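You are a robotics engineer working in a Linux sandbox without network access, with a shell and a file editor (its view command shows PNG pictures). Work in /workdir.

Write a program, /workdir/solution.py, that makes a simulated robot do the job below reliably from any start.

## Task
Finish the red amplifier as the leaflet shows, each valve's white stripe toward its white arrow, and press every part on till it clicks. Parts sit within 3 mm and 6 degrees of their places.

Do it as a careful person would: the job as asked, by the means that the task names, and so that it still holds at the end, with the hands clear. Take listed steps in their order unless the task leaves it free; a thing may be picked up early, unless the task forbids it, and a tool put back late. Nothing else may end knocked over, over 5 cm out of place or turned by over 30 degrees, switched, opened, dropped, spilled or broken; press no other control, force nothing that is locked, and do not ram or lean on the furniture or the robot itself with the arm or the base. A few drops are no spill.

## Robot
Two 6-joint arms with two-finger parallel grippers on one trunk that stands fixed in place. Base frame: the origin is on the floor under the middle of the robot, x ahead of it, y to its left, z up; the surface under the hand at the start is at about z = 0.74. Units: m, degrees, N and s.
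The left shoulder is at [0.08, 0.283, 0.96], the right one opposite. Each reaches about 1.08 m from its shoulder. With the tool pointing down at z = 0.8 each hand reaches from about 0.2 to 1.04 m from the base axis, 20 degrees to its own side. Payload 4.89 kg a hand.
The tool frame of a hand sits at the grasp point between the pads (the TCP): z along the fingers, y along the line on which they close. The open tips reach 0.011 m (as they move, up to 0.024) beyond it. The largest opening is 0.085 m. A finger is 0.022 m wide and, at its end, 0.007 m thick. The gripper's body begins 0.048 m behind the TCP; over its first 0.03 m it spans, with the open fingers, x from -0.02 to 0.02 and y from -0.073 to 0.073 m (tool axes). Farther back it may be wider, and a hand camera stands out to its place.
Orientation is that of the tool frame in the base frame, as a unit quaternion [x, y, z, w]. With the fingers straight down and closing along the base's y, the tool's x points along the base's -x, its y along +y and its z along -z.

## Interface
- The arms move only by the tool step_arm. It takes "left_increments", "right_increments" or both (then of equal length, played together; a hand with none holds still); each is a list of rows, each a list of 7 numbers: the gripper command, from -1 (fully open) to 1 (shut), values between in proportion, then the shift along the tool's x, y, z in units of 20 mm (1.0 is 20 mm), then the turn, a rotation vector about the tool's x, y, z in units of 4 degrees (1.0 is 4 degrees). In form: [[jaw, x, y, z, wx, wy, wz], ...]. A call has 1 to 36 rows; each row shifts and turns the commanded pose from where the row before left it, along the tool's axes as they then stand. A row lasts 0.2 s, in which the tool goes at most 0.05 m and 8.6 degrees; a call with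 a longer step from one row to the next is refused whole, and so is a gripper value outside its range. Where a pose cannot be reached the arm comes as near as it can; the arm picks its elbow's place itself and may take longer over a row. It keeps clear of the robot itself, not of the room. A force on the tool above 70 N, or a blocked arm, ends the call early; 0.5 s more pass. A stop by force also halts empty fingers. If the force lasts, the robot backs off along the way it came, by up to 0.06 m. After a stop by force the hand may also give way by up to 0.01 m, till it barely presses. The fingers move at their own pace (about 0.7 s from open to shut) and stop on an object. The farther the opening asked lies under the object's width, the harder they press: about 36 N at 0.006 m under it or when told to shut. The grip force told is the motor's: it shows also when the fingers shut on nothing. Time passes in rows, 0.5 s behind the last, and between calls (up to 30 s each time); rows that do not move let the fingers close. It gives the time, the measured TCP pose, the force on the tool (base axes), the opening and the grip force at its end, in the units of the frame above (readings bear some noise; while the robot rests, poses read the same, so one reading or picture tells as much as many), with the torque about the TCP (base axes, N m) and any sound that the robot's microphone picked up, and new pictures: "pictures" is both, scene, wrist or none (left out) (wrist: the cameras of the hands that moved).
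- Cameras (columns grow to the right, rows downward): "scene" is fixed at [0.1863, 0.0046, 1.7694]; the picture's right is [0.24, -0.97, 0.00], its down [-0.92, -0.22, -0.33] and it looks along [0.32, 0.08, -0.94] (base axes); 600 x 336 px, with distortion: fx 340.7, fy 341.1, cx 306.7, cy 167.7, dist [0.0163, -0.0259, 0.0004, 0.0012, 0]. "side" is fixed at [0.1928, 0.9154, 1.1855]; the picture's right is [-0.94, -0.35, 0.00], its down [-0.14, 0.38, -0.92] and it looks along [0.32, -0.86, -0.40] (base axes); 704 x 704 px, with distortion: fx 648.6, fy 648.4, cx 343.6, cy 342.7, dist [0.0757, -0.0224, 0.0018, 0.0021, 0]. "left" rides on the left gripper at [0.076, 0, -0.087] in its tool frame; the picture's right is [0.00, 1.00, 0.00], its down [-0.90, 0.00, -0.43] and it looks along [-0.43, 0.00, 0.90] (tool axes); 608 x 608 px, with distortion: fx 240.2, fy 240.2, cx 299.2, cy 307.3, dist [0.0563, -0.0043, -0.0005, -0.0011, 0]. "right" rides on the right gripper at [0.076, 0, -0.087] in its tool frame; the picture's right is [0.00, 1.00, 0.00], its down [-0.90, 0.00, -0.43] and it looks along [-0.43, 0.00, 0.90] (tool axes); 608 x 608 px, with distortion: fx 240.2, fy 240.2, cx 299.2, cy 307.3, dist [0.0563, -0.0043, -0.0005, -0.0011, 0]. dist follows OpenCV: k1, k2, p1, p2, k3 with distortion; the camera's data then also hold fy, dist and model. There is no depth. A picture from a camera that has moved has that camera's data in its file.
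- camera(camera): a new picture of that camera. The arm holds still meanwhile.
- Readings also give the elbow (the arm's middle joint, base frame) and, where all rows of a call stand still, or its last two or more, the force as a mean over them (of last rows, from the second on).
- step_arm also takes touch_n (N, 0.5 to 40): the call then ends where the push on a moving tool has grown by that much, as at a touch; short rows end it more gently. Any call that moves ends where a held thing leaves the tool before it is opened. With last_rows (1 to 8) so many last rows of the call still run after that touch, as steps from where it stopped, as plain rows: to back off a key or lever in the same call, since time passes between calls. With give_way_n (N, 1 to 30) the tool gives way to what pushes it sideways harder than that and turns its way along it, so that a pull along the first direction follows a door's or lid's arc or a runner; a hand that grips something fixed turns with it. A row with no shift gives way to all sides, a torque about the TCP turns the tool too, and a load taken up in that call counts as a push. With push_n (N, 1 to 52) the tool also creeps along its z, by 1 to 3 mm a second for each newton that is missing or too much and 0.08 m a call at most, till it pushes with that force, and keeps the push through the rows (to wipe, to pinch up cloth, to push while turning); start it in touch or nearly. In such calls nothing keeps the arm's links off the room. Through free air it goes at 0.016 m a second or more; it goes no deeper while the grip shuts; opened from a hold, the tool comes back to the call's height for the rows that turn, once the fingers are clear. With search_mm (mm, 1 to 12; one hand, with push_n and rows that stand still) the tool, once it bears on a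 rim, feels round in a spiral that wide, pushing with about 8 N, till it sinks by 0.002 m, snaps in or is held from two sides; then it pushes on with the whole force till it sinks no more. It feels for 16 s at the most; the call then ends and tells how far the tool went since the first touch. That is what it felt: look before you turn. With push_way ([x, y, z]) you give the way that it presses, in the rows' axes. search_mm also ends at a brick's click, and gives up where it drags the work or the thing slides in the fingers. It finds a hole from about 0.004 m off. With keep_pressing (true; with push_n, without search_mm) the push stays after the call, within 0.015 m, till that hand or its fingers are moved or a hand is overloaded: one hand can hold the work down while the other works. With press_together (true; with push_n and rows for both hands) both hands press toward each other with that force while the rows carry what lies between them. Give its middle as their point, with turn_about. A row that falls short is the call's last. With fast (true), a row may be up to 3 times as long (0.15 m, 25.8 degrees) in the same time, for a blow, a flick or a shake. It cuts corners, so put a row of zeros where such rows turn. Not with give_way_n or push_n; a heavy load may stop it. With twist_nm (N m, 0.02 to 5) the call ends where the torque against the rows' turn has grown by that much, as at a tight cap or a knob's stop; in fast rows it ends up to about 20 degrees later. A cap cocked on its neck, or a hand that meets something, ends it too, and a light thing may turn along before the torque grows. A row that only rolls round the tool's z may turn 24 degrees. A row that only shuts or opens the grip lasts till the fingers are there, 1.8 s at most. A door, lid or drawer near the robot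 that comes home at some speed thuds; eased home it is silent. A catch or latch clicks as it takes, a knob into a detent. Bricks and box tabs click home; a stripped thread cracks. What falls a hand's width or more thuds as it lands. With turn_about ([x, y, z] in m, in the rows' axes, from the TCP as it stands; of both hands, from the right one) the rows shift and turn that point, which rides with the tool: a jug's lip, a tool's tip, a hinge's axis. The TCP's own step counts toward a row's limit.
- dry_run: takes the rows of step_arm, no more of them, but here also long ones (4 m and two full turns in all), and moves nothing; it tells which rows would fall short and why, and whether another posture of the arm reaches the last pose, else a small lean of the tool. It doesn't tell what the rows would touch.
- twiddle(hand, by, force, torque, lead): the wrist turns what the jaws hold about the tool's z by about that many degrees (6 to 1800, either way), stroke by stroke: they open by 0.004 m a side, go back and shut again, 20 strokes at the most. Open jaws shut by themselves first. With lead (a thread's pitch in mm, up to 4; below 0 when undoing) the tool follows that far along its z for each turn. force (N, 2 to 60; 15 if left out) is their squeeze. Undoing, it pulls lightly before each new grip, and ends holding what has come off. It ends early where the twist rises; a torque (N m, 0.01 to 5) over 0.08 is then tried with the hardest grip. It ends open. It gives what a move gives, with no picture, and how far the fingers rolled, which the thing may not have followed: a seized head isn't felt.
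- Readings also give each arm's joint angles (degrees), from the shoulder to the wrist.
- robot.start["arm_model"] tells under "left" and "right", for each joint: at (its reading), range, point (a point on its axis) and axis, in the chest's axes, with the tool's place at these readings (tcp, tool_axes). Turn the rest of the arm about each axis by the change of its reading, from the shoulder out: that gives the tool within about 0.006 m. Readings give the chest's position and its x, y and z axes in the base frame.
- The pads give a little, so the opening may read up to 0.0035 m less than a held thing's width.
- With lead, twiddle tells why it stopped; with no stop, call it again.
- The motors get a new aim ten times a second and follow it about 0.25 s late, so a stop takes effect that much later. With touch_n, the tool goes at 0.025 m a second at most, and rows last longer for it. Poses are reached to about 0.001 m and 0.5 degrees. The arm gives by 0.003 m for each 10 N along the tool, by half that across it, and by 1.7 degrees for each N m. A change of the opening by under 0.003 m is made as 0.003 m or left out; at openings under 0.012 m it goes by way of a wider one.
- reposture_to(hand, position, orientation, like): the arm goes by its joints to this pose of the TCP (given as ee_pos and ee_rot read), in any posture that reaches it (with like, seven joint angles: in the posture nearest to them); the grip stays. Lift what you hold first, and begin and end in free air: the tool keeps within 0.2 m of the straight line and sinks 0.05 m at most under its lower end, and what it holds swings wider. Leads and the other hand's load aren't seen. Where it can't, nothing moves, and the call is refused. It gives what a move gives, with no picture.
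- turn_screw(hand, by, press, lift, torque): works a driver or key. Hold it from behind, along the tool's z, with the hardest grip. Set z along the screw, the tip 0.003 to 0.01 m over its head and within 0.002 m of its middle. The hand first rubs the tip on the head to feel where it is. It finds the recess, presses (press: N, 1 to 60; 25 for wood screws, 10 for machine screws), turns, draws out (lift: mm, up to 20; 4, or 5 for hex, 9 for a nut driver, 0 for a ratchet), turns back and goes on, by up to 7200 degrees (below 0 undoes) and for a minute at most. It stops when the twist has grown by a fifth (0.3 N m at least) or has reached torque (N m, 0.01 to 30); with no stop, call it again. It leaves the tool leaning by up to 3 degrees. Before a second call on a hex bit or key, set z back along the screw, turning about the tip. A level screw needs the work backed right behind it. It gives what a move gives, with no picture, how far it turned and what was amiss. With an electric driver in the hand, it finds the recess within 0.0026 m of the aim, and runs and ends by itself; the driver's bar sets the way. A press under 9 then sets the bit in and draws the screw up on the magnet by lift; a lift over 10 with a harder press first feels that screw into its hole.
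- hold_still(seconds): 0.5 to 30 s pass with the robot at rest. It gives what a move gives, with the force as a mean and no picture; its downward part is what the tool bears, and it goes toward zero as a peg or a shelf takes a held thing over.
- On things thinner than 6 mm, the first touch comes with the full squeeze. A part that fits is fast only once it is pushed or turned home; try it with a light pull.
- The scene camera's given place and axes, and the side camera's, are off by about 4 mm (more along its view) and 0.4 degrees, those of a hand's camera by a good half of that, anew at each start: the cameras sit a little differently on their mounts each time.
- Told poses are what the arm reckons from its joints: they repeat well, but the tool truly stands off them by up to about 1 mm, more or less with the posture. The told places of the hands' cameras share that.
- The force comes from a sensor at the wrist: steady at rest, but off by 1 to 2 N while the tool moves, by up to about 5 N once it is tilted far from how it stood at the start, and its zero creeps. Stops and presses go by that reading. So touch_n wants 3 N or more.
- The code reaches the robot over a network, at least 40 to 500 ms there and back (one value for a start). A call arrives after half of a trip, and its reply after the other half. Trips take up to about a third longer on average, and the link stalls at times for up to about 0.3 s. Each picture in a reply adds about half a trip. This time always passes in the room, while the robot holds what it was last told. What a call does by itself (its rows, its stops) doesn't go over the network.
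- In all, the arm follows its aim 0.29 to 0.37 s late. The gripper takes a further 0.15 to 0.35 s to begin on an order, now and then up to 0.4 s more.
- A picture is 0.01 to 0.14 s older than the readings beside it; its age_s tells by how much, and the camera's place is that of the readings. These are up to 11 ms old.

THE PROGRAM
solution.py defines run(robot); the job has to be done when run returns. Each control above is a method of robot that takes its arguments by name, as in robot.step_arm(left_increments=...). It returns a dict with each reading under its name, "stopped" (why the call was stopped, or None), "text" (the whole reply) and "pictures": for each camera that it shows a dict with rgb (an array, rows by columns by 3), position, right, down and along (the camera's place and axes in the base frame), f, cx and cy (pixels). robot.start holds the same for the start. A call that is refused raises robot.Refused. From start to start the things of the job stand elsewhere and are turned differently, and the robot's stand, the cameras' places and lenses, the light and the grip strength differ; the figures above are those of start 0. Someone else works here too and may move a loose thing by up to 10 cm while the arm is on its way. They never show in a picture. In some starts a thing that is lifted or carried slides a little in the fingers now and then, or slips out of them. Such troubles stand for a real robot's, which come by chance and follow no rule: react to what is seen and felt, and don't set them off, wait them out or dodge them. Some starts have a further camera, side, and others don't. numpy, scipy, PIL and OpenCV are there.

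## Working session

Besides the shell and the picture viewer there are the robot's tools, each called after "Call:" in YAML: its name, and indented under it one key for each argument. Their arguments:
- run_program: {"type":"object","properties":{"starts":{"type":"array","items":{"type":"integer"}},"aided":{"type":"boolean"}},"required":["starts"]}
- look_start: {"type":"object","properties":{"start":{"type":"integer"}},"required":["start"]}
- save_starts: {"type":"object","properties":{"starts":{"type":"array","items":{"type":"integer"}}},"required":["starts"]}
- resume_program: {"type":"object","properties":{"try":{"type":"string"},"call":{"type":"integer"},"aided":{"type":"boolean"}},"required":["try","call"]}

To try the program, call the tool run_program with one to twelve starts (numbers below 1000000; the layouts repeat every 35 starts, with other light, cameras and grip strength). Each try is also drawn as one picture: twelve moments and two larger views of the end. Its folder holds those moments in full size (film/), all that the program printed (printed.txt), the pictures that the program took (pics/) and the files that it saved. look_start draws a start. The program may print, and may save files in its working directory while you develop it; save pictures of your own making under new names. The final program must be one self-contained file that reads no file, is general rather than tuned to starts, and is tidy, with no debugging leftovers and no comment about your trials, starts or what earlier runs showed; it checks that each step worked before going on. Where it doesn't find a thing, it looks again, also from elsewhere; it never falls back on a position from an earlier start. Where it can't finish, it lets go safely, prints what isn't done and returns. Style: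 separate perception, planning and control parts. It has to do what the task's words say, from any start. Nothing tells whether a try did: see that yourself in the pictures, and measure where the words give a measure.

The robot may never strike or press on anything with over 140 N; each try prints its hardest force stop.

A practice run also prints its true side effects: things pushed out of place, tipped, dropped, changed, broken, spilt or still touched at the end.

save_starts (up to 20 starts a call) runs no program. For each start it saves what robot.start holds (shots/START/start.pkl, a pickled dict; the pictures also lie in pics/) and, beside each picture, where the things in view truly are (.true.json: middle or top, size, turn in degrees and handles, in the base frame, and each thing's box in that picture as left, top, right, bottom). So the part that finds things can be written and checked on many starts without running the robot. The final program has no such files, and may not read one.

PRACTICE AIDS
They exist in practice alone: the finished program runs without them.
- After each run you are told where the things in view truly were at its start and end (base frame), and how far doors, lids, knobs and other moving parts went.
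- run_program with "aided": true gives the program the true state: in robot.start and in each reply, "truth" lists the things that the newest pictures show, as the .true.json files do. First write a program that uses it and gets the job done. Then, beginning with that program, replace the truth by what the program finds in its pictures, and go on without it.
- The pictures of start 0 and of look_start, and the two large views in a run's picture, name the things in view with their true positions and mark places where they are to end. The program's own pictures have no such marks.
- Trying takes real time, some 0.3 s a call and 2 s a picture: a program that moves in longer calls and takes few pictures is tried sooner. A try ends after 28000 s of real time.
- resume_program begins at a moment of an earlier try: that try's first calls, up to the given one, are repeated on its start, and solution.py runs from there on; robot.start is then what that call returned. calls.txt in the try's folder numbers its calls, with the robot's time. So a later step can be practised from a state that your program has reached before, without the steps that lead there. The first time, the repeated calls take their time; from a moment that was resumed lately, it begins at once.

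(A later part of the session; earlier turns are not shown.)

```bash
cd /workdir/dev; cat src/24_parts* src/26_held* src/28_bench*
```

```text
def resting_height(shape, centres, axes, boards):
    """How high the centres of round parts lie when they are lowered onto the table and the boards."""
    h, r = shape.length / 2, shape.radius
    skin = [[*(r * direction(a))[:2], z] for a in (0, 45, -45, 90, -90, 180) for z in np.linspace(-h, h, 5)]
    offsets = np.array(skin) @ frame(axes, ASKEW * MM - UP).transpose(0, 2, 1)
    floor = np.full(offsets.shape[:2], TABLE)
    for thing in boards:
        _, x, _, y, _, top = thing.shape.boxes[0].ravel()
        p = np.abs(thing.local(centres[:, None] + offsets))
        floor[(p[..., 0] < x) & (p[..., 1] < y)] = TABLE + top
    return np.max(floor - offsets[..., 2], axis=1)


def stances(shape, places, boards):
    """The poses in which a round part may rest over the places: lying or propped, upright, and tilted."""
    around = np.arange(0, 360, 45.0 if shape in KNOBS else 15.0)
    ways = [(around, (90, 74, 106) if shape in SHIELDS else [90]), ([0], [0])] + [(around, [30])] * (shape in KNOBS)
    for bearings, leans in ways:
        centres = np.repeat(places, len(bearings), 0)
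        axes = np.array([direction(np.tile(bearings, len(places)), lean) for lean in leans])
        heights = np.array([resting_height(shape, centres, leaning, boards) for leaning in axes])
        centres[:, 2] = heights.min(0)
        if leans == [0]:
            centres[:, 2] = upright_height(shape, centres[:, 2] - shape.length / 2)
        yield centres, frame(axes[heights.argmin(0), np.arange(len(centres))], ASKEW)


def upright_height(shape, ground):
    """How high an upright part's centre is over ground of a height: valves and the jack stand in holes."""
    if shape is JACK:
        return ground * 0 + TABLE + 39 * MM
    return ground + shape.length / 2 - 7 * MM * (shape in VALVES) * (ground > TABLE + MM)


def part_candidates(shape, views, places, boards, count=12):
    """Likely poses of a round part whose middle lies over one of the places."""
    found = []
    for centres, rotations in stances(shape, places, boards):
        scores = match(shape, views, centres, rotations, 2.5 * MM, 2)
        seeds = best_apart(scores, np.hstack([centres, 0.03 * rotations[:, :, 2]]), count, 0.016)
        found += refine([Thing(shape, centres[i], rotations[i]) for i in seeds], views, 2.5 * MM, 7, 5, 1.5 * MM, free=True)
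    found.sort(key=lambda part: -part.score)
    return polish(found[:count] + [flipped(part) for part in found[:count // 2] if abs(part.axis[2]) < 0.7], views)


def flipped(part):
    return replace(part, rotation=part.rotation * [1, -1, -1])


def polish(parts, views):
    return refine(parts, views, 1.5 * MM, 3 if parts[0].shape.length > 0.03 else 7, 8, 0.9 * MM, free=True)


def at_rest(part, views, boards):
    """The part laid level or stood upright on the table or a board, if the views allow that."""
    grounds = TABLE + np.array([0] + [board.shape.boxes[0, 2, 1] for board in boards if board.distance(part.centre) < 0.045])
    if abs(part.axis[2]) < 0.2:
        axis, heights = unit(part.axis * [1, 1, 0]), grounds + part.shape.radius
    elif abs(part.axis[2]) > 0.96:
        axis, heights = UP * np.sign(part.axis[2]), upright_height(part.shape, grounds)
    else:
        return part
    seeds = [Thing(part.shape, np.append(part.centre[:2], height), frame(axis, ASKEW)) for height in heights]
    rested = max(refine(seeds, views, 1.2 * MM, 2, 8, 0.9 * MM), key=lambda seed: seed.score)
    return replace(rested, score=max(rested.score, part.score)) if rested.score > 0.75 * part.score else part


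def overlap(a, b):
    """Whether two round parts would have to share room."""
    core = a.at(np.linspace(-1, 1, 7)[:, None] * UP * max(a.shape.length / 2 - a.shape.radius * 0.7, 0))
    return b.distance(core).min() < 0.5 * a.shape.radius


def choose_parts(candidates, wanted):
    """The best set of candidates, at most one for each wanted shape, of which no two overlap."""
    candidates = sorted(candidates, key=lambda part: -part.score)
    clash = [[a is b or overlap(a, b) or overlap(b, a) for b in candidates] for a in candidates]
    beams = [(0.0, ())]
    for shape in wanted:
        beams += [(total + (part.score + 0.05) * (part.shape.length + 0.2), chosen + (i,)) for total, chosen in beams
                  for i, part in enumerate(candidates) if part.shape is shape and not any(clash[i][j] for j in chosen)]
        beams = sorted({(round(total, 9), tuple(sorted(chosen))) for total, chosen in beams}, reverse=True)[:300]
    return [candidates[i] for i in beams[0][1]]


def busy_places(views, middle, half, solid):
    """Places on the table near `middle` where the views show edges and no solid thing stands."""
    grid = level_grid(5 * MM, TABLE + 0.02, middle[:2], (half, half))
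    busy = cv2.blur(np.maximum(top_map(views, "busy", grid), top_map(views, "busy", grid + 0.02 * UP)), (5, 5))
    return grid[(busy > 0.08) & (clearance(grid, solid) > 6 * MM)
                & (np.linalg.norm((grid - middle)[..., :2], axis=-1) < half)]


def symmetry(views, centre, axis, radii, half_length):
    """How well the edges that run along an axis, at these distances from it, mirror each other in all views alike."""
    marks = 0
    for view in views:
        across = np.append(-radii[::-1], radii)[:, None] * unit(np.cross(axis, view.eye - centre))
        points = centre + across + np.linspace(-half_length, half_length, 40)[:, None, None] * axis
        marks += np.maximum(view.edge_at(points, axis), 0) / len(views)
    return np.mean(marks * marks[:, ::-1])


def centre_cameras(views):
    """Take out the sideways error of the camera that views a gripper: the fingers are mirror images."""
    between = [view for view in views if abs(unit(view.eye)[1]) < 0.3]

    def evenness(shift):
        for view in views:
            view.set_mount(np.array([shift, 0, 0, 0, 0, 0]))
        return symmetry(between, np.zeros(3), UP, np.linspace(0.008, 0.035, 55), 0.025)

    evenness(max(np.arange(-4, 4.05, 0.1) * MM, key=evenness))


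def between_pads(part, slides, swings):
    """Poses that a part takes as it slides (x, z) and swings between the pads, in the tool frame."""
    moves = np.array(list(product(*slides, swings)))
    return part.centre * [1, 0, 1] + moves[:, [0, 0, 1]] * [1, 0, 1], turn([0, 1, 0], moves[:, 2]) @ part.rotation


def fit_in_hand(held, views):
    """What the fingers hold and how, from views all round it in the tool frame."""
    centre_cameras(views)
    held = replace(held, rotation=frame(held.axis * [1, 0, 1], [0, 1, 0]))
    family = next((shapes for shapes in (VALVES, SHIELDS) if held.shape in shapes), [held.shape])
    found = []
    for shape, seed in product(family, [held] if held.shape in KNOBS else [held, flipped(held)]):
        part = replace(seed, shape=shape)
        for slide, swing, steps in ((18 * MM, 45, 13), (3 * MM, 8, 7), (MM, 3, 5)):
            steps = np.linspace(-1, 1, steps)
            centres, rotations = between_pads(part, [slide * steps] * 2, swing * steps)
            scores = match(shape, views, centres, rotations, max(slide / 8, MM))
            scores -= 2 * np.linalg.norm(centres - held.centre, axis=1) + 0.001 * angle_between(rotations[:, :, 2], held.axis) ** 0.75
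            part = Thing(shape, centres[scores.argmax()], rotations[scores.argmax()], scores.max())
        found.append(part)
    part = max(found, key=lambda part: part.score)
    if abs(part.axis[2]) > 0.9:
        side_on = [view for view in views if abs(unit(view.eye)[1]) > 0.3]
        outline = part.shape.radius + np.linspace(-0.6, 0.6, 5) * MM
        for slide, swing in ((2.4 * MM, 3), (0.4 * MM, 1)):
            steps = np.linspace(-1, 1, 13)
            centres, rotations = between_pads(part, [slide * steps, [0]], swing * steps)
            axes = rotations[:, :, 2]
            scores = [symmetry(side_on, *pose, outline, part.shape.length / 2) for pose in zip(centres, axes)]
            best = np.argmax(scores / (1 + (angle_between(axes, held.axis) / 4) ** 2))
            part = replace(part, centre=centres[best], rotation=rotations[best])
    return part


def centre_on_disc(valve, views):
    """The valve slid along the pads till the ends of its mica disc match all views; these are centred on it too."""
    step = 0.1 * MM
    sides, heights = np.arange(-160, 161) * step, np.arange(15.5, 21.1, 0.25) * MM - valve.shape.length / 2
    slides, shifts = np.meshgrid(np.arange(-35, 36) * step, np.arange(-10, 11) * step)
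    acrosses, total = [unit(np.cross(valve.axis, view.eye - valve.centre)) for view in views], 0
    for view, across in zip(views, acrosses):
        points = valve.at(heights[:, None, None] * UP) + sides[:, None] * across
        light = np.log(view.read("light", view.project(points)) + 20)
        ridge = np.tanh(np.maximum(2 * light[5:-5] - light[:-10] - light[10:], 0) / 0.6)
        rise = gaussian_filter(ridge, (1.5, 5), (0, 1))
        ends = np.sqrt(np.maximum(rise[:, :-184], 0) * np.maximum(-rise[:, 184:], 0))    # it is 18.4 mm wide
        total += np.array([np.interp(slides * across[0] + shifts, sides[92:-92], row) for row in ends])
    best = total.max(0).argmax()
    for view, across in zip(views, acrosses):
        view.eye = view.eye - shifts.flat[best] * across
    return valve.shifted([slides.flat[best], 0, 0])


def find_stripe(valve, views):
    """The valve turned so that its x axis points to its white stripe; the score tells how plainly that shows."""
    h, angles = valve.shape.length / 2, np.arange(360.0)
    points = valve.at(10.6 * MM * direction(angles)[:, None] + np.arange(21.5 * MM - h, h - 0.009, 0.5 * MM)[:, None] * UP)
    rises, weight = np.zeros(360), np.full(360, 0.02)
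    for view in views:
        pixels = view.project(points)
        clear, light = view.read("clear", pixels), view.read("light", pixels)
        clear = np.minimum(np.roll(clear, 8, 0), np.roll(clear, -8, 0))
        rise = (gaussian_filter1d(light, 3.5, 0, 1, mode="wrap") * clear).sum(1) / np.maximum(clear.sum(1), 0.1)
        facing = dot(direction(angles), unit(valve.local(view.eye) * [1, 1, 0]))
        trust = np.maximum(facing - 0.5, 0) ** 2 * np.minimum(clear.sum(1) / 6, 1)
        rises += trust * rise
        weight += trust
    rises = gaussian_filter1d(rises / weight, 2, mode="wrap")
    begins, ends = np.roll(rises, 22), -np.roll(rises, -23)    # the stripe is 45 degrees wide
    plainness = np.sqrt(np.maximum(begins, 0) * np.maximum(ends, 0))
    return replace(valve.rolled(angles[plainness.argmax()] + 0.5), score=plainness.max())


def hole_contrast(knob, views):
    """How much darker the middle of a knob's head is than the ring round it; a doubtful value if no view faces it."""
    contrasts = []
    for view in views:
        if dot(unit(view.eye - knob.centre), knob.axis) > 0.55:
            ring, middle = (view.read("light", view.project(knob.at(radius * direction(np.arange(0, 360, 20.0)) + 9 * MM * UP)))
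                            for radius in (7.5 * MM, 1.5 * MM))
            contrasts.append(np.log((np.median(ring) + 3) / (np.median(middle) + 3)))
    return np.mean(contrasts or [0.25])


def head_up(knob, views):
    """The knob with its ends told apart: the foot has the hole."""
    return min(knob, flipped(knob), key=lambda way: hole_contrast(way, views))


class Bench:
    """What is known of the table and the things on it."""

    def __init__(self):
        self.amplifier = self.leaflet = self.valve_board = self.knob_board = None
        self.floor = self.clutter = self.litter = None
        self.fitted = []          # parts that are home, in the amplifier's frame
        self.missing = list(KIT)
        self.candidates = []      # guesses at loose parts
        self.parts = []           # the guesses that fit together best
        self.laid = None          # the part that a hand last put down

    def map(self, views):
        """Find the fixtures in views of the whole table; tell whether all of them show plainly."""
        self.floor = floor = find_floor(views)
        self.amplifier = amplifier = find_fixture(AMPLIFIER, views, floor, "red", 0.043, 0.17)
        self.leaflet = find_fixture(LEAFLET, views, floor, "red", 0.035, 0.05, [amplifier])
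        self.knob_board = find_fixture(KNOB_BOARD, views, floor, "wood", 0.012, 0.11, [amplifier])
        self.valve_board = find_fixture(VALVE_BOARD, views, floor, "wood", 0.012, 0.13, [amplifier, self.knob_board])
        known = [amplifier, self.leaflet, self.knob_board, self.valve_board]
        self.clutter = find_clutter([view.without(known + [floor]) for view in views])
        self.litter = find_litter(views)
        self.keep([])
        return min(thing.score for thing in known) > 0.7

    @property
    def boards(self):
        return [self.valve_board, self.knob_board]

    @property
    def home(self):
        return [self.amplifier @ part for part in self.fitted]

    @property
    def fixtures(self):
        return [self.amplifier, self.leaflet, self.clutter, *self.boards, *self.home]

    @property
    def things(self):
        return self.fixtures + self.parts

    def keep(self, candidates):
        self.candidates = candidates
        self.parts = choose_parts(candidates, self.missing)

    def mark_fitted(self, part):
        self.fitted.append(part)
        self.missing.remove(part.shape)
        self.keep(self.candidates)

    def forget(self, part):
        self.keep([other for other in self.candidates if not overlap(other, part) and not overlap(part, other)])

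    def kin(self, shape, strays):
        """The missing shapes that may lie near one of this shape: those of its board, and others if they may have strayed."""
        return [other for other in dict.fromkeys(self.missing) if strays or board_of(other) is board_of(shape)]

    def is_socket(self, part):
        """Whether a guess is only one of the amplifier's own sockets or spindles."""
        x, y, _ = self.amplifier.local(part.centre) / MM
        return abs(part.axis[2]) > 0.8 and min(np.hypot(x - a, y - b) for a in SOCKET_X for b in (SOCKET_Y, CONTROL_Y)) < 15

    def find_parts(self, views, shapes, middle, half, count, on_deck=False):
        """Look within `half` of a place for loose parts of some shapes."""
        beyond = copy(self.floor)
        beyond.gap = beyond.gap + 0.02    # a part may overhang the table's edge
        solid = [self.leaflet, self.clutter, beyond, *self.home] + [self.amplifier] * (not on_deck)
        views = [view.without(solid) for view in views]
        places, grounds = busy_places(views, middle, half, solid), self.boards + [self.amplifier] * on_deck
        found = [part for shape in shapes if len(places) for part in part_candidates(shape, views, places, grounds, count)]
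        for part in found:
            if part.shape in KNOBS and self.laid and overlap(part, self.laid) and dot(part.axis, self.laid.axis) < -0.7:
                part.rotation = flipped(part).rotation    # a knob's ends were told apart in the hand
        self.keep([part for part in found if part.score > 0.02 and not self.is_socket(part)] + [
            part for part in self.candidates
            if part.shape not in shapes or np.linalg.norm((part.centre - middle)[:2]) > half])
        return views, grounds

    def free_spots(self, near):
        """Places on the bare table for a part, the roomiest and nearest first."""
        grid = level_grid(0.015, TABLE, (0.52, 0), (0.26, 0.5)).reshape(-1, 3)
        space = np.minimum(clearance(grid, self.things + [self.floor, self.litter]), 0.07)
        space += 0.2 * np.minimum(clearance(grid, [self.amplifier, self.leaflet, self.floor]), 0.13)
        merit = space - 0.04 * np.linalg.norm(grid - near, axis=1)
        return grid[best_apart(merit, grid, 25, 0.03)]


def board_of(shape):
    return VALVE_BOARD if shape in VALVES + SHIELDS else KNOB_BOARD
```

```bash
cd /workdir/dev; cat src/30_body* src/32_grasp* src/34_plan*
```

```text
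# ---------------------------------------------------------------------------------------------
# Planning
# ---------------------------------------------------------------------------------------------

CAMERA = np.array([0.0757, 0.0, -0.087])    # in the tool frame
FULLY_OPEN = 0.085
DOWN = frame(-UP, [-1, 0, 0])


def wrist_of(hand, centre, axis):
    """The wrist's centre seen from the arm's base, the arm's heading, and the axes of joints 2 and 5."""
    wrist = centre - 0.242 * axis - [0.06, 0.42 * SIDE[hand], 0.96]
    radius = np.maximum(np.hypot(wrist[..., 0], wrist[..., 1]), 0.134)
    heading = bearing_of(wrist) + SIDE[hand] * np.degrees(np.arcsin(0.134 / radius))
    hinge = direction(heading + 90)
    return wrist, heading, hinge, unit(np.cross(axis, hinge))


def posture(hand, pose):
    """For tool poses: the elbow's bend, the wrist's bend, the tool's roll, and points along the forearm."""
    wrist, heading, hinge, knuckle = wrist_of(hand, pose.centre, pose.axis)
    end = wrist - 0.1 * knuckle
    out, up = dot(end, direction(heading)), end[..., 2]
    bend = np.arccos(np.clip((out ** 2 + up ** 2 - 0.425 ** 2 - 0.392 ** 2) / (2 * 0.425 * 0.392), -1, 1))
    lean = np.arctan2(out, up) - np.arctan2(0.392 * np.sin(bend), 0.425 + 0.392 * np.cos(bend))
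    elbow = 0.425 * direction(heading, np.degrees(lean))
    x = pose.rotation[..., 0]
    roll = SIDE[hand] * np.arctan2(dot(np.cross(knuckle, x), pose.axis), -dot(knuckle, x))
    inner = direction(heading) * out[..., None] + UP * up[..., None]
    links = np.stack([wrist, end, inner, 0.75 * inner + 0.25 * elbow, (inner + elbow) / 2], -2)
    return (np.degrees(bend), angle_between(-SIDE[hand] * pose.axis, hinge), np.degrees(roll),
            links + [0.06, 0.42 * SIDE[hand], 0.96])


def reach_margin(hand, pose):
    """By how many degrees the arm stays within the useful range of its joints."""
    elbow, wrist, roll, _ = posture(hand, pose)
    return np.min([elbow - 12, 160 - elbow, wrist - 20, 160 - wrist, 174 - np.abs(roll)], axis=0)


def glide(hand, start, goal, step=0.045, sweep=8.0):
    """Poses along a straight line from start to goal, on which the last joint turns evenly."""
    first, last = posture(hand, start)[2], posture(hand, goal)[2]
    for count in range(int(np.linalg.norm(goal.centre - start.centre) / step) + 1, 200):
        t = np.linspace(0, 1, count + 1)
        centres = start.centre + t[:, None] * (goal.centre - start.centre)
        axes = unit(start.axis + t[:, None] * (goal.axis - start.axis))
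        rotations = frame(axes, -wrist_of(hand, centres, axes)[3]) @ turn(UP, -SIDE[hand] * (first + t * (last - first)))
        if np.degrees(Rotation.from_matrix(rotations[:-1].mT @ rotations[1:]).magnitude().max()) < sweep:
            break
    return Pose(centres[1:], rotations[1:])


def tip_reach(opening):
    """How far the fingertips stand beyond the TCP."""
    return np.sqrt(0.0575 ** 2 - (opening / 2 - 0.0057) ** 2) - 0.033


@lru_cache
def finger_balls(opening):
    """The fingers' ends as small balls (x, y, z, radius) in the tool frame."""
    balls = [(x, y, -z, 1) for x in (-10, -5, 0, 5, 10) for y in (1, 6) for z in (1, 6)]
    balls += [(x, 3.5, -z, 3.5) for x in (-7.5, 0, 7.5) for z in (12, 19, 26, 33)]
    balls += [(x, 10, -z, 4) for x in (-3, 3) for z in (11, 18, 25, 32)]
    balls += [(x, y, -44, 8) for x in (-7, 7) for y in (10, 25)]
    balls = np.array(balls) * MM + [0, opening / 2, tip_reach(opening), 0]
    return np.vstack([balls, balls * [1, -1, 1, 1]])


def finger_corners(opening):
    """The corners of each finger's outline, in the tool frame."""
    corners = np.array(list(product((-12, 12), (0, 10), (1, -50)))) * MM + [0, opening / 2, tip_reach(opening)]
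    return corners, corners * [1, -1, 1]


BODY_BALLS = MM * np.array(
    [(x, y, z, 11) for x in (-9, 9) for y, z in product((-64, -43, -21, 0, 21, 43, 64), (-59, -76))]
    + [(0, y, -40, 17) for y in (-52, 52)] + [(0, 0, z, 42) for z in (-105, -135, -165, -195)]
    + [(x, y, -100, 21) for x in (55, 82) for y in (-8, 8)])


def gripper_balls(opening):
    return np.vstack([finger_balls(round(opening, 4)), BODY_BALLS])


def part_balls(part):
    """Balls that fill a round part."""
    radius = min(part.shape.radius, part.shape.length / 2)
    points = part.at(np.linspace(-1, 1, 5)[:, None] * UP * (part.shape.length / 2 - 0.7 * radius))
    return np.column_stack([points, np.full(5, part.shape.radius)])


class Balls:
    """Balls as an obstacle."""

    def __init__(self, pose, balls):
        self.centres, self.radii = pose.at(balls[:, :3]), balls[:, 3]

    def distance(self, points):
        return np.min([np.linalg.norm(points - c, axis=-1) - r for c, r in zip(self.centres, self.radii)], axis=0)


def room(poses, balls, things):
    """The least gap between balls that ride on the poses and the things or the table."""
    points = poses.at(balls[:, :3])
    return np.min(np.minimum(clearance(points, things), points[..., 2] - TABLE) - balls[:, 3], axis=-1)


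def arm_room(hand, poses, things):
    """The least gap between the wrist and forearm and the things or the table."""
    links = posture(hand, poses)[3]
    return np.min(np.minimum(clearance(links, things), links[..., 2] - TABLE), axis=-1) - 0.07


def plan_routes(hand, start, goal, balls, things):
    """Ways from start to goal that keep clear, as lists of waypoints: the straight one, then ever higher ones."""
    need = min(0.015, 0.7 * room(start, balls, things), 0.7 * room(goal, balls, things)) - MM
    routes = [[goal]]
    for height in (0.9, 0.97, 1.04, 1.11):
        above = [pose.shifted(UP * max(height - pose.centre[2], 0)) for pose in (start, goal)]
        middle = (above[0].centre + above[1].centre) / 2
        routes += [[*above, goal], [above[0], Pose(np.array([0.45, *middle[1:]]), goal.rotation), above[1], goal]]
    for route in routes:
        legs = [glide(hand, a, b, 0.015) for a, b in zip([start] + route, route)]
        if all(room(leg, balls, things).min() > need and arm_room(hand, leg, things).min() > 0 for leg in legs):
            yield route



@dataclass
class Grasp:
    pose: Pose
    width: float
    opening: float
    merit: float
    firm: bool    # fit for working on the part; else it only serves to lay the part out in the open


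def top_grip(shape):
    """How far down from its head a part is best gripped, and how far at the least."""
    best, least = {SHORT_VALVE: (18, 17), TALL_VALVE: (32, 20), SHORT_SHIELD: (22, 14), TALL_SHIELD: (30, 14),
                   JACK: (16, 11)}.get(shape, (13, 8))
    return best * MM, least * MM


def tool_on(spin, pitch, along, depth, width):
    """Tool poses in a round part's frame. Pitch 0 comes from the head, 90 from the side that spin names.

    The fingers' middle line meets the part's axis at `along`, and their tips end `depth` past that point.
    """
    z, y = -direction(spin, pitch), direction(np.add(spin, 90))
    centre = np.multiply.outer(along, UP) + z * np.asarray(depth - tip_reach(width))[..., None]
    return Pose(centre, frame(z, np.cross(y, z)))


def end_grasps(shape, end):
    """Grasps of a standing part by the end that is up (1 for the head): poses, width, worths and firmness."""
    best, least = top_grip(shape)
    if end < 0:
        best, least = np.clip(shape.length - least - 2 * MM, 7 * MM, 0.03), 7 * MM
    spin, lean, depth = np.array(list(product(range(0, 180, 15), (0, 14, -14, 27, -27), np.linspace(least, best, 4)))).T
    poses = tool_on(spin, 90 - 90 * end + lean, end * (shape.length - depth) / 2, depth / 2, 2 * shape.radius)
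    return poses, 2 * shape.radius, 6 * depth / best - (lean != 0) * (3 + 0.05 * np.abs(lean)), lean == 0


def side_grasps(shape):
    """Grasps across a lying part. A firm one is deep and leaves the head free for the other hand."""
    h, (best, least) = shape.length / 2, top_grip(shape)
    rows, foot = [], -h + 7 * MM * (shape in VALVES)
    frees = [*np.linspace(least, min(best + 0.012, shape.length - 9 * MM), 5) + 2 * MM, least / 2, -2 * MM, -7 * MM]
    for spin, pitch, depth, free in product((0, 10, -10, 18, -18, 25, -25, 31, -31), (90, 72, 108, 125),
                                            np.array([9, 7, 5, 3, 1]) * MM, frees):
        sine, slant = np.sin(np.radians(pitch)), abs(np.tan(np.radians(pitch - 90)))
        along = h - free - 11 * MM / sine - slant * (depth if pitch > 90 else shape.radius + 8 * MM)
        touch = min(along + 11 * MM / sine, h) - max(along - 11 * MM / sine, foot)
        firm = depth > 2.5 * MM and free > least
        if touch > min(12 * MM, 0.35 * shape.length):
            rows.append((spin, pitch, along, depth, firm, 0.8 * min(depth / MM, 6) + 0.1 * touch / MM
                         + (2 * min(free / best, 1) if firm else -2) - 0.03 * abs(pitch - 90) - 0.02 * abs(spin)))
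    spin, pitch, along, depth, firm, worth = np.array(rows).T
    return tool_on(spin, pitch, along, depth, 2 * shape.radius), 2 * shape.radius, worth, firm > 0


def length_grasps(shape):
    """Grasps of a lying part by its two ends, for where something close beside it bars the fingers."""
    spin, aside, depth = np.array(list(product(range(-36, 37, 12), np.arange(-6, 7, 2) * MM, np.array([8, 6, 4]) * MM))).T
    poses = tool_on(spin, 90, 0 * depth, depth, shape.length).rolled(90.0)
    worth = 0.6 * np.minimum(depth / MM, 6) - 0.02 * np.abs(spin) - 0.15 * np.abs(aside / MM)
    return poses.shifted(poses.rotation[:, :, 0] * aside[:, None]), shape.length, worth, depth < 0


def plan_grasps(hand, part, fixtures, parts, tried=(), give=0.0):
    """Grasps of a part that keep clear of everything else, or within `give` of clear; the best come first.

    Those that are like one that was tried count for less.
    """
    fixtures, near, parts = ([thing for thing in things if thing is not part and thing.distance(part.centre) < span]
                             for things, span in ((fixtures, 0.5), (fixtures, 0.12), (parts, 0.12)))
    standing = abs(part.axis[2]) > 0.65
    kinds = [end_grasps(part.shape, np.sign(part.axis[2]))] if standing else [side_grasps(part.shape), length_grasps(part.shape)]
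    grasps = []
    for (inner, width, worth, firm), roll in product(kinds, (0.0, 180.0)):
        poses = (Pose(part.centre, frame(part.axis, UP + MM * ASKEW)) @ inner).rolled(roll)
        reach = np.minimum(reach_margin(hand, poses), reach_margin(hand, poses.ahead(-0.06)))
        body = np.minimum(room(poses, BODY_BALLS, fixtures + parts) - 2 * MM, arm_room(hand, poses, fixtures)) + give
        worth = worth + 0.1 * np.minimum(reach, 15) - 0.02 * angle_between(poses.axis, -UP)
        for old in tried:
            worth -= 4 * np.exp(-np.sum(((poses.centre - old.centre) / 0.006) ** 2, 1)
                                - np.sum((poses.rotation - old.rotation) ** 2, (1, 2)) / 0.15)
        usable = (reach > 0) & (body > 0)
        poses, worth, firm = poses[usable], worth[usable], firm[usable]

        def finger_room(opening, back):
            balls, way = finger_balls(opening), poses.ahead(-back)
            return np.minimum(room(way, balls, near), room(way, balls, parts) + 0.7 * MM) + give

        shut = np.minimum(finger_room(width, 0), body[usable])
        for opening in np.minimum(width + np.array([16, 11, 7]) * MM, FULLY_OPEN):
            gap = np.min([shut] + [finger_room(opening, back) for back in (0, 0.012, 0.03)], axis=0) / MM
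            merit = worth + 1.5 * np.minimum(gap, 2) + 0.3 * np.minimum(gap, 6) + 0.15 * (opening - width) / MM
            grasps += [Grasp(poses[i], width, opening, merit[i], firm[i]) for i in np.flatnonzero(gap > 0.2)]
    return sorted(grasps, key=lambda grasp: -grasp.merit)[:40]


@dataclass(eq=False)
class Seat:
    """Where a part goes, in the amplifier's frame, and how it meets its place."""
    name: str
    part: Thing     # a valve's x axis points to its stripe
    entry: float    # this far over its seat, the part begins to pass what takes it
    caught: float   # if it first touches lower than this, it is in and only wants pressing


def seat(name, shape, x, y, z, entry, caught):
    return Seat(name, Thing(shape, np.array([x, y, z]) * MM, turn(UP, -90.0)), entry * MM, caught * MM)


STEPS = [
    seat("short valve", SHORT_VALVE, 0, SOCKET_Y, 60.5, 20, 6),
    seat("left tall valve", TALL_VALVE, -64, SOCKET_Y, 71.5, 20, 6),
    seat("right tall valve", TALL_VALVE, 64, SOCKET_Y, 71.5, 20, 6),
    seat("short shield", SHORT_SHIELD, 0, SOCKET_Y, 68, 46, 8),
    seat("left tall shield", TALL_SHIELD, -64, SOCKET_Y, 79, 68, 8),
    seat("right tall shield", TALL_SHIELD, 64, SOCKET_Y, 79, 68, 8),
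    seat("volume knob", VOLUME_KNOB, -64, CONTROL_Y, 54, 13, 9.7),
    seat("tone knob", TONE_KNOB, 0, CONTROL_Y, 54, 13, 9.7),
    seat("jack adapter", JACK, 64, CONTROL_Y, 42, 32, 25),
]
PECKS = [radius * MM * direction(bearing) for radius, count in ((0, 1), (1.6, 6), (3.2, 10))
         for bearing in np.arange(count) * 360 / count]    # shifts to try where a part stands on the rim


def usable(hand, poses, balls, things, gap):
    """Which poses the arm reaches with the given gap between the tool and the things."""
    return (reach_margin(hand, poses) > 2) & (room(poses, balls, things) > gap) & (arm_room(hand, poses, things) > 0)


def viewing_pose(target, toward, distance, bearing):
    """The tool pose whose camera sees a target from a direction, in the middle of its clear field."""
    rotation = frame(-np.asarray(toward), bearing)
    return Pose(target + unit(toward) * np.asarray(distance)[..., None] - rotation @ CAMERA, rotation)


def plan_vantages(hand, target, distance, bearing, lean, things, yaw=180.0):
    """Tool poses for a look at a target, as near as can be to the wish, with nothing in the way."""
    swing, tilt, farther, spin = np.array(list(product(
        (0, 25, -25, 50, -50, 90, -90), (1, 0.6, 0.2), (1, 1.15, 1.35, 1.6), range(-180, 180, 45)))).T
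    toward = direction(bearing + swing, lean * tilt)
    poses = viewing_pose(target, toward, distance * farther, direction(yaw + spin))
    sight = clearance(target + toward[:, None] * np.linspace(0.03, 0.15, 7)[:, None], things).min(1)
    cost = np.abs(swing) / 50 + 2 * (1 - tilt) + 4 * farther + np.abs(spin) / 150 - 100 * np.minimum(sight, 0.015)
    good = usable(hand, poses, gripper_balls(FULLY_OPEN), things, 0.02)
    return [poses[i] for i in np.argsort(cost) if good[i]][:12]


def meeting_places(hand):
    """Poses in free air for a part on which both hands work, the handiest first.

    The z axis leans toward the hand, and the x axis points to the other one.
    """
    side = SIDE[hand]
    for lean, swing, z, x, y in product((45, 25, 65, 90), (0, 25, -25), (0.95, 1.03), (0.48, 0.4, 0.58), (0, 0.1, -0.1)):
        yield Pose(np.array([x, y, z]), turn(UP, swing) @ frame(direction(90 * side, lean), [0, -side, 0.01]))


def plan_showings(hand, held, things):
    """Four poses, a quarter turn apart, in which a hand shows its part, and one for the other hand to look from."""
    balls = gripper_balls(FULLY_OPEN)
    for place in meeting_places(hand):
        tool = Pose(place.centre, frame(-place.axis, place.rotation[:, 0])).ahead(-held.centre[2])
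        roll = posture(hand, tool)[2]
        shows = tool.rolled(SIDE[hand] * (roll - np.sort(wrap(roll + np.arange(0, 360, 90))).clip(-171, 171)))
        shows.centre = np.tile(tool.centre, (4, 1))
        viewer = viewing_pose(place.centre, place.rotation[:, 0], 0.13, place.axis)
        if usable(hand, shows, balls, things, 0.03).all() and usable(OTHER[hand], viewer, balls, things, 0.02):
            yield list(shows), viewer


def is_upright(held):
    """Whether a part sits in the fingers as it is to be fitted: along the tool, head in, and deep enough."""
    depth = tip_reach(2 * held.shape.radius) - held.centre[2] + held.shape.length / 2
    best, least = top_grip(held.shape)
    return held.axis[2] < -0.98 and abs(held.centre[0]) < 7 * MM and least - 3 * MM < depth < best + 7 * MM


def plan_handovers(hand, held, things):
    """Poses of the giving and the taking hand, which grips from the head, across the giver's fingers."""
    shape, (best, least) = held.shape, top_grip(held.shape)
    part = Pose(held.centre, frame(held.axis, np.cross([0, np.copysign(1, held.axis[0]), 0], held.axis)))
    fingers = finger_balls(2 * shape.radius)
    points = part.local(fingers[:, :3])
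    near = np.abs(points[:, 0]) < shape.radius + 0.02
    depth = min(best, shape.length / 2 - np.max(points[near, 2] + fingers[near, 3]) - 2 * MM)
    if depth < least - 2 * MM:
        return
    grips = part @ tool_on(np.array([90, -90]), 0, np.full(2, shape.length / 2), depth, 2 * shape.radius)
    balls = gripper_balls(0.06)
    for place in meeting_places(OTHER[hand]):
        giver = place @ part.inverse()
        for taker in sorted(giver @ grips, key=lambda pose: pose.rotation[0, 0]):
            if usable(hand, giver, balls, things, 0.03) and usable(OTHER[hand], taker, balls, things, 0.03) \
                    and room(taker, balls, [Balls(giver, BODY_BALLS)]) > 0:
                yield giver, taker


def plan_fittings(hand, held, place, things):
    """Poses of a part in its place, turned as it may be, that leave the hand room; the best come first."""
    rolls = np.array([0, 1, -1, 2, -2.0]) if held.shape in VALVES else np.arange(0, 360, 15.0)
    poses = Pose(place.centre, place.rotation).rolled(rolls) @ held.inverse()
    gap = np.min([room(poses.ahead(-back), gripper_balls(2 * held.shape.radius + 0.012), things) for back in (0, 0.04)], 0)
    reach = reach_margin(hand, poses)
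    merit = np.minimum(gap, 0.012) / MM + 0.1 * np.minimum(reach, 30) if len(rolls) > 5 else -np.abs(rolls)
    good = (reach > 0) & (gap > -4 * MM) & (arm_room(hand, poses, things) > 0)
    return [rolls[i] for i in np.argsort(-merit) if good[i]]


def plan_layings(hand, held, opening, spots, things):
    """Tool poses that set a held part down on one of the spots: standing if it is held along the tool, else lying."""
    standing = abs(held.axis[2]) > 0.8
    up = -np.sign(held.axis[2]) * held.axis if standing else held.axis * held.axis[2] - UP
    rest = Pose(held.centre, frame(up, [1, 0.01, 0]))
    for spot in spots:
        height = held.shape.length / 2 if standing else held.shape.radius
        poses = Pose(spot + height * UP, turn(UP, np.arange(0, 360, 30.0))) @ rest.inverse()
        good = usable(hand, poses.shifted(0.02 * UP), gripper_balls(opening), things, 0.008)
        yield from sorted(poses[good], key=lambda pose: -reach_margin(hand, pose))[:2]
```

```bash
cd /workdir/dev; cat src/50_arm* src/60_job*
```

```text
# ---------------------------------------------------------------------------------------------
# Control
# ---------------------------------------------------------------------------------------------

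HEADROOM = 0.125    # nothing but the leaflet stands higher over the table


class Setback(Exception):
    """A step did not work out; it may be tried again."""


class Arm:
    """One arm with its gripper and camera. Every move starts from the pose that was last measured."""

    def __init__(self, robot, hand):
        self.robot, self.hand, self.reply = robot, hand, robot.start
        self.opening = FULLY_OPEN
        self.mount = np.zeros(6)
        self.held = None    # the part in the fingers, placed in the tool frame
        self.clicks = 0

    def read(self, name):
        return np.array(self.reply[f"{self.hand}_{name}"], float)

    @property
    def pose(self):
        return Pose(self.read("ee_pos"), Rotation.from_quat(self.read("ee_rot")).as_matrix())

    @property
    def width(self):
        return float(np.clip(self.read("gripper_width"), 0, FULLY_OPEN))

    @property
    def balls(self):
        return np.vstack([gripper_balls(self.width), *([part_balls(self.held)] if self.held else [])])

    def rows(self, poses):
        jaw, rows = 1 - 2 * self.opening / FULLY_OPEN, []
        for before, after in zip([self.pose, *poses], poses):
            step = before.inverse() @ after
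            rows.append([jaw, *step.centre / 0.02, *Rotation.from_matrix(step.rotation).as_rotvec(degrees=True) / 4])
        return np.array(rows).tolist()

    def play(self, poses, **options):
        """Go through poses; tell whether the robot stopped early."""
        rows = self.rows(list(poses))
        for first in range(0, len(rows), 36):
            self.reply = self.robot.step_arm(**{f"{self.hand}_increments": rows[first:first + 36]}, **options)
            self.clicks += any(sound in str(self.reply.get("heard")) for sound in ("snap", "click"))
            if self.held and self.width < 4 * MM:
                name, self.held = self.held.shape.name, None
                raise Setback(f"the {name} slipped out of the {self.hand} hand")
            if self.reply["stopped"]:
                return True
        return False

    def path(self, waypoints, *strides):
        return [pose for a, b in zip([self.pose, *waypoints], waypoints) for pose in glide(self.hand, a, b, *strides)]

    def can_follow(self, waypoints):
        try:
            answer = self.robot.dry_run(**{f"{self.hand}_increments": self.rows(self.path(waypoints, 0.12, 30))})
        except self.robot.Refused:
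            return False
        return "fall short" not in answer["text"]

    def move(self, *waypoints):
        """Go through free air: briskly where the tool is high or backs away, else ready to stop at a touch."""
        poses, balls = self.path(waypoints), self.balls

        def is_risky(step):
            before, after = step
            way = unit(after.centre - before.centre)
            return room(after, balls, []) < HEADROOM and way[2] < 0.95 and dot(way, after.axis) > -0.95

        for risky, steps in groupby(zip([self.pose, *poses], poses), is_risky):
            if self.play([after for _, after in steps], **({"touch_n": 12} if risky else {})):
                raise Setback(f"the {self.hand} arm was stopped on its way: {self.reply['stopped']}")
        if np.linalg.norm(self.pose.centre - waypoints[-1].centre) > 0.012:
            raise Setback(f"the {self.hand} arm fell short")

    def travel(self, goals, things):
        """Go to the first of the goals to which there is a clear way; tell which it was."""
        for index, goal in enumerate(goals):
            for route in plan_routes(self.hand, self.pose, goal, self.balls, things):
                if self.can_follow(route):
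                    self.move(*route)
                    return index
        raise Setback(f"the {self.hand} arm found no clear way")

    def settle(self, goal):
        """Go to a pose nearby and take out what error is left."""
        for _ in range(3):
            error = self.pose.inverse() @ goal
            if np.linalg.norm(error.centre) < 0.25 * MM and Rotation.from_matrix(error.rotation).magnitude() < 0.004:
                return
            self.move(goal)

    def feel(self, goal, force=4.0, step=0.004):
        """Go toward a pose; tell whether the tool touched something on the way."""
        return self.play(self.path([goal], step), touch_n=force)

    def press(self, goal, force=30.0):
        """Press toward a pose, which the arm's give keeps it from, and ease off; tell whether something clicked."""
        clicks, unloaded = self.clicks, self.read("ft_force")
        self.feel(goal, force, 0.002)
        for _ in range(3):
            load = (self.read("ft_force") - unloaded)[2]
            if load > 3:
                self.play([self.pose.shifted(UP * load / 3500)])
        return self.clicks > clicks

    def tug(self):
        """Pull lightly on the held part; tell whether it holds fast."""
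        unloaded = self.read("ft_force")
        self.play([self.pose.shifted(3 * MM * UP)])
        return (unloaded - self.read("ft_force"))[2] > 4

    def grip(self, opening):
        self.opening = float(np.clip(opening, 0, FULLY_OPEN))
        self.play([self.pose])

    def open(self):
        if self.opening < FULLY_OPEN or self.width < FULLY_OPEN - 3 * MM:
            self.grip(FULLY_OPEN)

    def take(self, part, width):
        """Shut the fingers on a part, if they meet something of the right width."""
        opening = self.opening
        self.grip(0)
        if not -4 * MM < self.width - width < 4 * MM:
            self.grip(opening)
            raise Setback(f"the {self.hand} hand missed the {part.shape.name}")
        self.held = self.pose.inverse() @ part

    def let_go(self, play=0.014):
        """Open the fingers a little; tell where the part was left."""
        part, self.held = self.pose @ self.held, None
        self.grip(self.width + play)
        return part

    def look(self, rows=CLEAR_ROWS):
        return View(self.robot.camera(camera=self.hand)["pictures"][self.hand], self.mount, rows)


class Job:
    """The work on the amplifier, step by step."""

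    def __init__(self, robot):
        self.arms = {hand: Arm(robot, hand) for hand in HANDS}
        self.bench = Bench()
        self.overviews = {}
        self.tried = []    # grasps
        self.calibrated = self.surveyed = False

    def partner(self, arm):
        return self.arms[OTHER[arm.hand]]

    # Getting about

    def obstacles(self, arm):
        other = self.partner(arm)
        return (self.bench.things if self.bench.amplifier else []) + [Balls(other.pose, other.balls)]

    def park(self, arm):
        rest = Pose(np.array([0.42, 0.48 * SIDE[arm.hand], 1.08]), DOWN)
        if np.linalg.norm(arm.pose.centre - rest.centre) > 0.02:
            arm.travel([rest], self.obstacles(arm))

    def go(self, arm, goals):
        """Send the other arm out of the way, and this one to the first goal that it can get to."""
        self.park(self.partner(arm))
        return arm.travel(goals, self.obstacles(arm))

    # Looking

    def look_at(self, arm, target, distance, bearing, lean, yaw=180.0):
        arm.open()
        self.go(arm, plan_vantages(arm.hand, target, distance, bearing, lean, self.bench.things, yaw))
        return arm.look()

    def map_table(self):
        """Find the fixtures from high up, with more and other views as long as one is in doubt."""
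        self.overviews = {hand: [] for hand in HANDS}
        for places in ([(0.68, 0.2, 0), (0.47, 0.25, 0)], [(0.7, 0.15, 20)], [(0.55, 0.05, 0), (0.55, 0.42, 0)]):
            for hand, arm in self.arms.items():
                arm.open()
                for x, y, tilt in places:
                    goal = Pose(np.array([x, y * SIDE[hand], 1.1]), turn([0, -1, 0], tilt) @ DOWN)
                    self.go(arm, [goal, goal.shifted([-0.05, 0, 0])])
                    self.overviews[hand].append(arm.look())
            if self.bench.map(sum(self.overviews.values(), [])):
                return
        if self.bench.amplifier.score < 0.5:
            raise Setback("the amplifier was not found")

    def calibrate(self, arm):
        """Find how the camera sits on its hand, from three views of the amplifier."""
        target = self.bench.amplifier.at([0, -0.02, DECK * MM])
        views = [self.look_at(arm, target + 0.045 * direction(yaw), 0.2, 0, 0, yaw) for yaw in (90, 180, 270)]
        amplifier, mount = fit_amplifier(self.bench.amplifier, views, calibrate=True)
        if amplifier.score < 0.4 or np.linalg.norm(amplifier.centre - self.bench.amplifier.centre) > 0.015:
            raise Setback("the amplifier is not where it was")
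        self.bench.amplifier, arm.mount = amplifier, mount

    def survey(self):
        self.map_table()
        if not self.calibrated:
            for arm in self.arms.values():
                self.calibrate(arm)
            self.calibrated = True
            self.map_table()
        self.surveyed = True

    def search(self, shape, effort):
        """Look for a kind of part: round its board at first, then round the amplifier and from other sides."""
        bench = self.bench
        board = next(board for board in bench.boards if board.shape is board_of(shape))
        middle = (bench.amplifier if effort % 2 else board).centre
        arm = self.arms["left" if (board.shape is VALVE_BOARD) == (effort < 3) else "right"]
        views = [self.look_at(arm, middle + [x, 0, 0], 0.3, bearing + 30 * effort, 15)
                 for x, bearing in ((-0.06, -90), (0.06, -90), (0.06, 90), (-0.06, 90))]
        half = (0.3 if board.shape is VALVE_BOARD else 0.2) + 0.15 * min(effort, 2)
        bench.find_parts(views + self.overviews[arm.hand], bench.kin(shape, effort > 0), middle, half, 12, on_deck=effort % 2 == 1)

    def look_closely(self, arm, guess, doubt):
        """See a guessed part from near by; return it if it shows plainly there."""
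        bench = self.bench
        views = [self.look_at(arm, guess.centre, 0.2, bearing + 60 * doubt, 22) for bearing in (120, 0, -120)]
        on_deck = bool(bench.amplifier.distance(np.append(guess.centre[:2], TABLE + 0.02)) < 0)
        views, grounds = bench.find_parts(views, bench.kin(guess.shape, doubt > 0), guess.centre, 0.065, 5, on_deck)
        near = [part for part in bench.parts if part.shape is guess.shape and np.linalg.norm(part.centre - guess.centre) < 0.04]
        part = min(near, key=lambda part: np.linalg.norm(part.centre - guess.centre), default=None)
        if part is None or part.score < 0.24 - 0.03 * doubt:
            bench.keep([other for other in bench.candidates if other is not guess and other is not part])
            return None
        rested = at_rest(part, views, grounds)
        part.centre, part.rotation = rested.centre, rested.rotation
        return part

    # Fetching

    def grasps(self, arm, part, give=0.0):
        return plan_grasps(arm.hand, part, self.bench.fixtures, self.bench.parts, self.tried, give)

    def handiest(self, parts):
        """Of some parts, the one that is best to grasp: (merit, arm, part)."""
        options = []
        for part in parts:
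            near = self.arms["left" if part.centre[1] > self.bench.amplifier.centre[1] else "right"]
            for arm in (near, self.partner(near)):
                merit = max((grasp.merit for grasp in self.grasps(arm, part)), default=0) - 2 * (arm is not near)
                options.append((merit + 30 * min(part.score - 0.25, 0), arm, part))
                if merit > 10:
                    break
        return max(options, key=lambda option: option[0])

    def locate(self, shape):
        """Find a loose part of a shape, or one that is in its way; return it with the arm that saw it."""
        effort = misses = 0
        while effort < 6:
            guesses = [part for part in self.bench.parts if part.shape is shape]
            if not guesses or misses > 2:
                self.search(shape, effort)
                effort, misses = effort + 1, 0
                continue
            _, arm, guess = self.handiest(guesses)
            part = self.look_closely(arm, guess, max(effort - 1, 0))
            misses += 1
            if part:
                merit, arm, _ = self.handiest([part])
                neighbours = [other for other in self.bench.parts if other is not part and other.score > 0.25
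                              and clearance(part_balls(other)[:, :3], [part]).min() < other.shape.radius + 0.02]
                better = self.handiest(neighbours) if merit < 8 and neighbours else (0,)
                return better[1:] if better[0] > max(merit, 8) else (arm, part)
        raise Setback(f"no {shape.name} was found")

    def pick(self, arm, part):
        """Take a part off the table; return the grasp."""
        grasps = self.grasps(arm, part) or self.grasps(arm, part, 2 * MM) or self.grasps(arm, part, 5 * MM)
        if not grasps:
            raise Setback(f"there is no way to grasp the {part.shape.name}")
        grasps = [grasp for grasp in grasps if grasp.merit > grasps[0].merit - 3]
        grasp = grasps[self.go(arm, [grasp.pose.ahead(-0.07) for grasp in grasps])]
        self.tried.append(grasp.pose)
        arm.grip(grasp.opening)
        arm.settle(grasp.pose.ahead(-0.03))
        if not arm.feel(grasp.pose, 5):
            arm.settle(grasp.pose)
        elif grasp.pose.local(arm.pose.centre)[2] < -3 * MM:
            raise Setback(f"the fingers met something on their way to the {part.shape.name}")
        arm.take(part, grasp.width)
        self.bench.forget(part)
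        arm.move(arm.pose.shifted(0.06 * UP))
        return grasp

    def put_down(self, arm):
        bench, opening = self.bench, min(arm.width + 0.014, FULLY_OPEN)
        layings = plan_layings(arm.hand, arm.held, opening, bench.free_spots(arm.pose.centre), bench.things)
        poses = list(islice(layings, 12))
        pose = poses[self.go(arm, [pose.shifted(0.03 * UP) for pose in poses])]
        arm.feel(pose.shifted(-0.008 * UP), 4, 0.002)
        bench.laid = replace(arm.let_go(), score=0.3)
        bench.keep(bench.candidates + [bench.laid])
        arm.move(arm.pose.ahead(-0.06))

    def inspect(self, arm):
        """Show the held part to the other hand's camera, and learn what it is and how it sits in the fingers."""
        viewer, views = self.partner(arm), []
        showings = list(islice(plan_showings(arm.hand, arm.held, self.bench.things), 6))
        shows, eye = showings[arm.travel([shows[0] for shows, _ in showings], self.obstacles(arm))]
        viewer.open()
        viewer.travel([eye], self.obstacles(viewer))
        for pose in shows:
            arm.move(pose)
            views.append(viewer.look().of_hand(arm.pose, finger_corners(arm.width)))
        held = fit_in_hand(arm.held, views)
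        if held.shape in KNOBS:
            held = head_up(held, views + [arm.look(480).of_hand(arm.pose, [])])
        elif held.shape in VALVES and is_upright(held):
            held = find_stripe(centre_on_disc(held, views), views)
        arm.held = held

    def hand_over(self, giver):
        """Let the other hand take the held part by its head; return that arm, or None if there is no way to."""
        taker = self.partner(giver)
        plans = list(islice(plan_handovers(giver.hand, giver.held, self.bench.things), 8))
        if not plans:
            return None
        taker.move(taker.pose.ahead(-0.08))
        give, take = plans[giver.travel([give for give, _ in plans], self.obstacles(giver))]
        take = giver.pose @ give.inverse() @ take
        taker.grip(giver.width + 0.02)
        taker.travel([take.ahead(-0.075)], self.obstacles(taker))
        taker.settle(take.ahead(-0.045))
        if taker.feel(take, 6):
            raise Setback("the hands met")
        taker.settle(take)
        taker.take(giver.pose @ giver.held, giver.width)
        giver.let_go(0.035)
        giver.move(giver.pose.ahead(-0.07))
        return taker

    def fetch(self, shape, doubt):
        """Get a part into a hand, ready to be fitted; return that arm, or None if a part was only laid out anew."""
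        arm, part = self.locate(shape)
        if self.pick(arm, part).firm and part.shape is shape:
            if shape is not JACK or not is_upright(arm.held):
                self.inspect(arm)
            if arm.held.shape is shape and not is_upright(arm.held):
                taker = self.hand_over(arm)
                if taker:
                    arm = taker
                    self.inspect(arm)
            stripe_unclear = shape in VALVES and arm.held.score < max(5 - doubt, 1.5)
            if arm.held.shape is shape and is_upright(arm.held) and not stripe_unclear:
                return arm
        self.put_down(arm)
        return None

    # Fitting

    def check_amplifier(self, arm, views, doubt):
        """Add a view past the held part and fit the amplifier's pose anew; tell whether it is still where it was."""
        bench = self.bench
        views.append(arm.look().without([Balls(arm.pose, part_balls(arm.held)), *bench.home]))
        amplifier, _ = fit_amplifier(bench.amplifier, views)
        if amplifier.score < 0.38 - 0.05 * doubt:
            return False
        bench.amplifier = amplifier
        return True

    def follow_amplifier(self, arm):
        bench = self.bench
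        views = [self.look_at(arm, bench.amplifier.centre, 0.36, bearing, 12) for bearing in (90, -90)]
        bench.amplifier = find_fixture(AMPLIFIER, views, bench.floor, "red", 0.043, 0.17)

    def tool_over(self, arm, seat, roll, height):
        return ((self.bench.amplifier @ seat.part).rolled(roll) @ arm.held.inverse()).shifted(height * UP)

    def approach(self, arm, seat):
        """Bring the held part close over its seat; return its roll there, or None if the arm can't take that pose.

        On the way the hand's camera passes over the amplifier's middle, where it sees all of it.
        """
        bench, high = self.bench, HEADROOM + 0.015 - seat.part.ahead(-seat.part.shape.length / 2).centre[2]
        for doubt in range(3):
            rolls, views = plan_fittings(arm.hand, arm.held, bench.amplifier @ seat.part, bench.things)[:8], []
            if not rolls:
                return None
            poses = [self.tool_over(arm, seat, roll, high) for roll in rolls]
            vantages = [pose.shifted((bench.amplifier.centre - pose.at(CAMERA)) * [share, share, 0])
                        for pose in poses for share in (1, 0.5, 0)]
            roll = rolls[self.go(arm, vantages) // 3]
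            if self.check_amplifier(arm, views, doubt):
                arm.move(*(self.tool_over(arm, seat, roll, height) for height in (high, seat.entry + 0.012)))
                if self.check_amplifier(arm, views, doubt):
                    return roll
                arm.move(self.tool_over(arm, seat, roll, high))
            self.follow_amplifier(self.partner(arm))
        raise Setback("the amplifier does not stay in its place")

    def insert(self, arm, seat, roll):
        """Lower the held part till it is caught, trying places close by if it stands on the rim; return its home."""
        lift = seat.entry
        for offset in PECKS:
            home = self.tool_over(arm, seat, roll, 0).shifted(offset)
            arm.settle(home.shifted((lift + 0.004) * UP))
            arm.feel(home, 4, 0.002)
            lift = arm.pose.centre[2] - home.centre[2]
            if lift < seat.caught:
                return home
            arm.move(arm.pose.shifted(0.004 * UP))
        arm.move(self.tool_over(arm, seat, roll, seat.entry + 0.03))
        raise Setback(f"the {seat.name} did not go in")

    def fit(self, arm, seat):
        """Set the held part into its seat and press it home; tell whether that worked. If not, the hand keeps it."""
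        roll = self.approach(arm, seat)
        if roll is None:
            return False
        home = self.insert(arm, seat, roll)
        part = home @ arm.held
        clicked = arm.press(home.shifted(-0.014 * UP))
        arm.let_go(0.012)
        arm.move(arm.pose.shifted(0.06 * UP))
        if clicked or self.press_home(arm, seat, part) or self.is_fast(arm, seat, part, home):
            self.bench.mark_fitted(seat.part)
            return True
        return False

    def press_home(self, arm, seat, part):
        """Press on a part's head with the shut fingers; tell whether it clicked."""
        head = part.ahead(part.shape.length / 2)
        contact = Pose(head.centre, frame(-UP, arm.pose.rotation[:, 0])).ahead(-tip_reach(0))
        arm.grip(0)
        arm.settle(contact.ahead(-seat.caught - 0.005))
        clicked = arm.press(contact.ahead(0.018), 36)
        arm.move(contact.ahead(-0.04))
        return clicked

    def is_fast(self, arm, seat, part, grip):
        """Try a part that gave no click with a light pull. If it is loose, lift it off its seat again."""
        arm.grip(2 * part.shape.radius + 0.012)
        arm.feel(grip, 5)
        arm.take(part, 2 * part.shape.radius)
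        fast = arm.tug()
        if fast:
            arm.let_go(0.012)
        arm.move(grip.shifted((seat.entry + 0.04) * UP))
        return fast

    # The whole

    def recover(self):
        """Back both hands off, lay down what they hold and forget where things were."""
        self.surveyed = False
        for arm in sorted(self.arms.values(), key=lambda arm: arm.held is not None):
            for _ in range(3):
                try:
                    if room(arm.pose, arm.balls, self.obstacles(arm)) < 0.03:
                        arm.move(arm.pose.ahead(-0.05))
                    if arm.held:
                        self.put_down(arm)
                    self.park(arm)
                    break
                except Setback as setback:
                    print(setback)

    def complete(self, seats):
        """Fit a part on the first of some like seats on which it clicks; return that seat, or None."""
        for attempt in range(12):
            try:
                if not self.surveyed:
                    self.survey()
                arm = self.fetch(seats[0].part.shape, attempt)
                if arm:
                    for seat in seats:
                        if self.fit(arm, seat):
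                            return seat
                    self.put_down(arm)
            except Setback as setback:
                print(f"Setback: {setback}.")
                self.recover()
        return None


def run(robot):
    job, left = Job(robot), list(STEPS)
    while left:
        seat = job.complete([seat for seat in left if seat.part.shape is left[0].part.shape])
        if seat is None:
            break
        left.remove(seat)
        print(f"The {seat.name} is fitted.")
    job.recover()
    if left:
        print("Not done: " + ", ".join(seat.name for seat in left) + ".")
```

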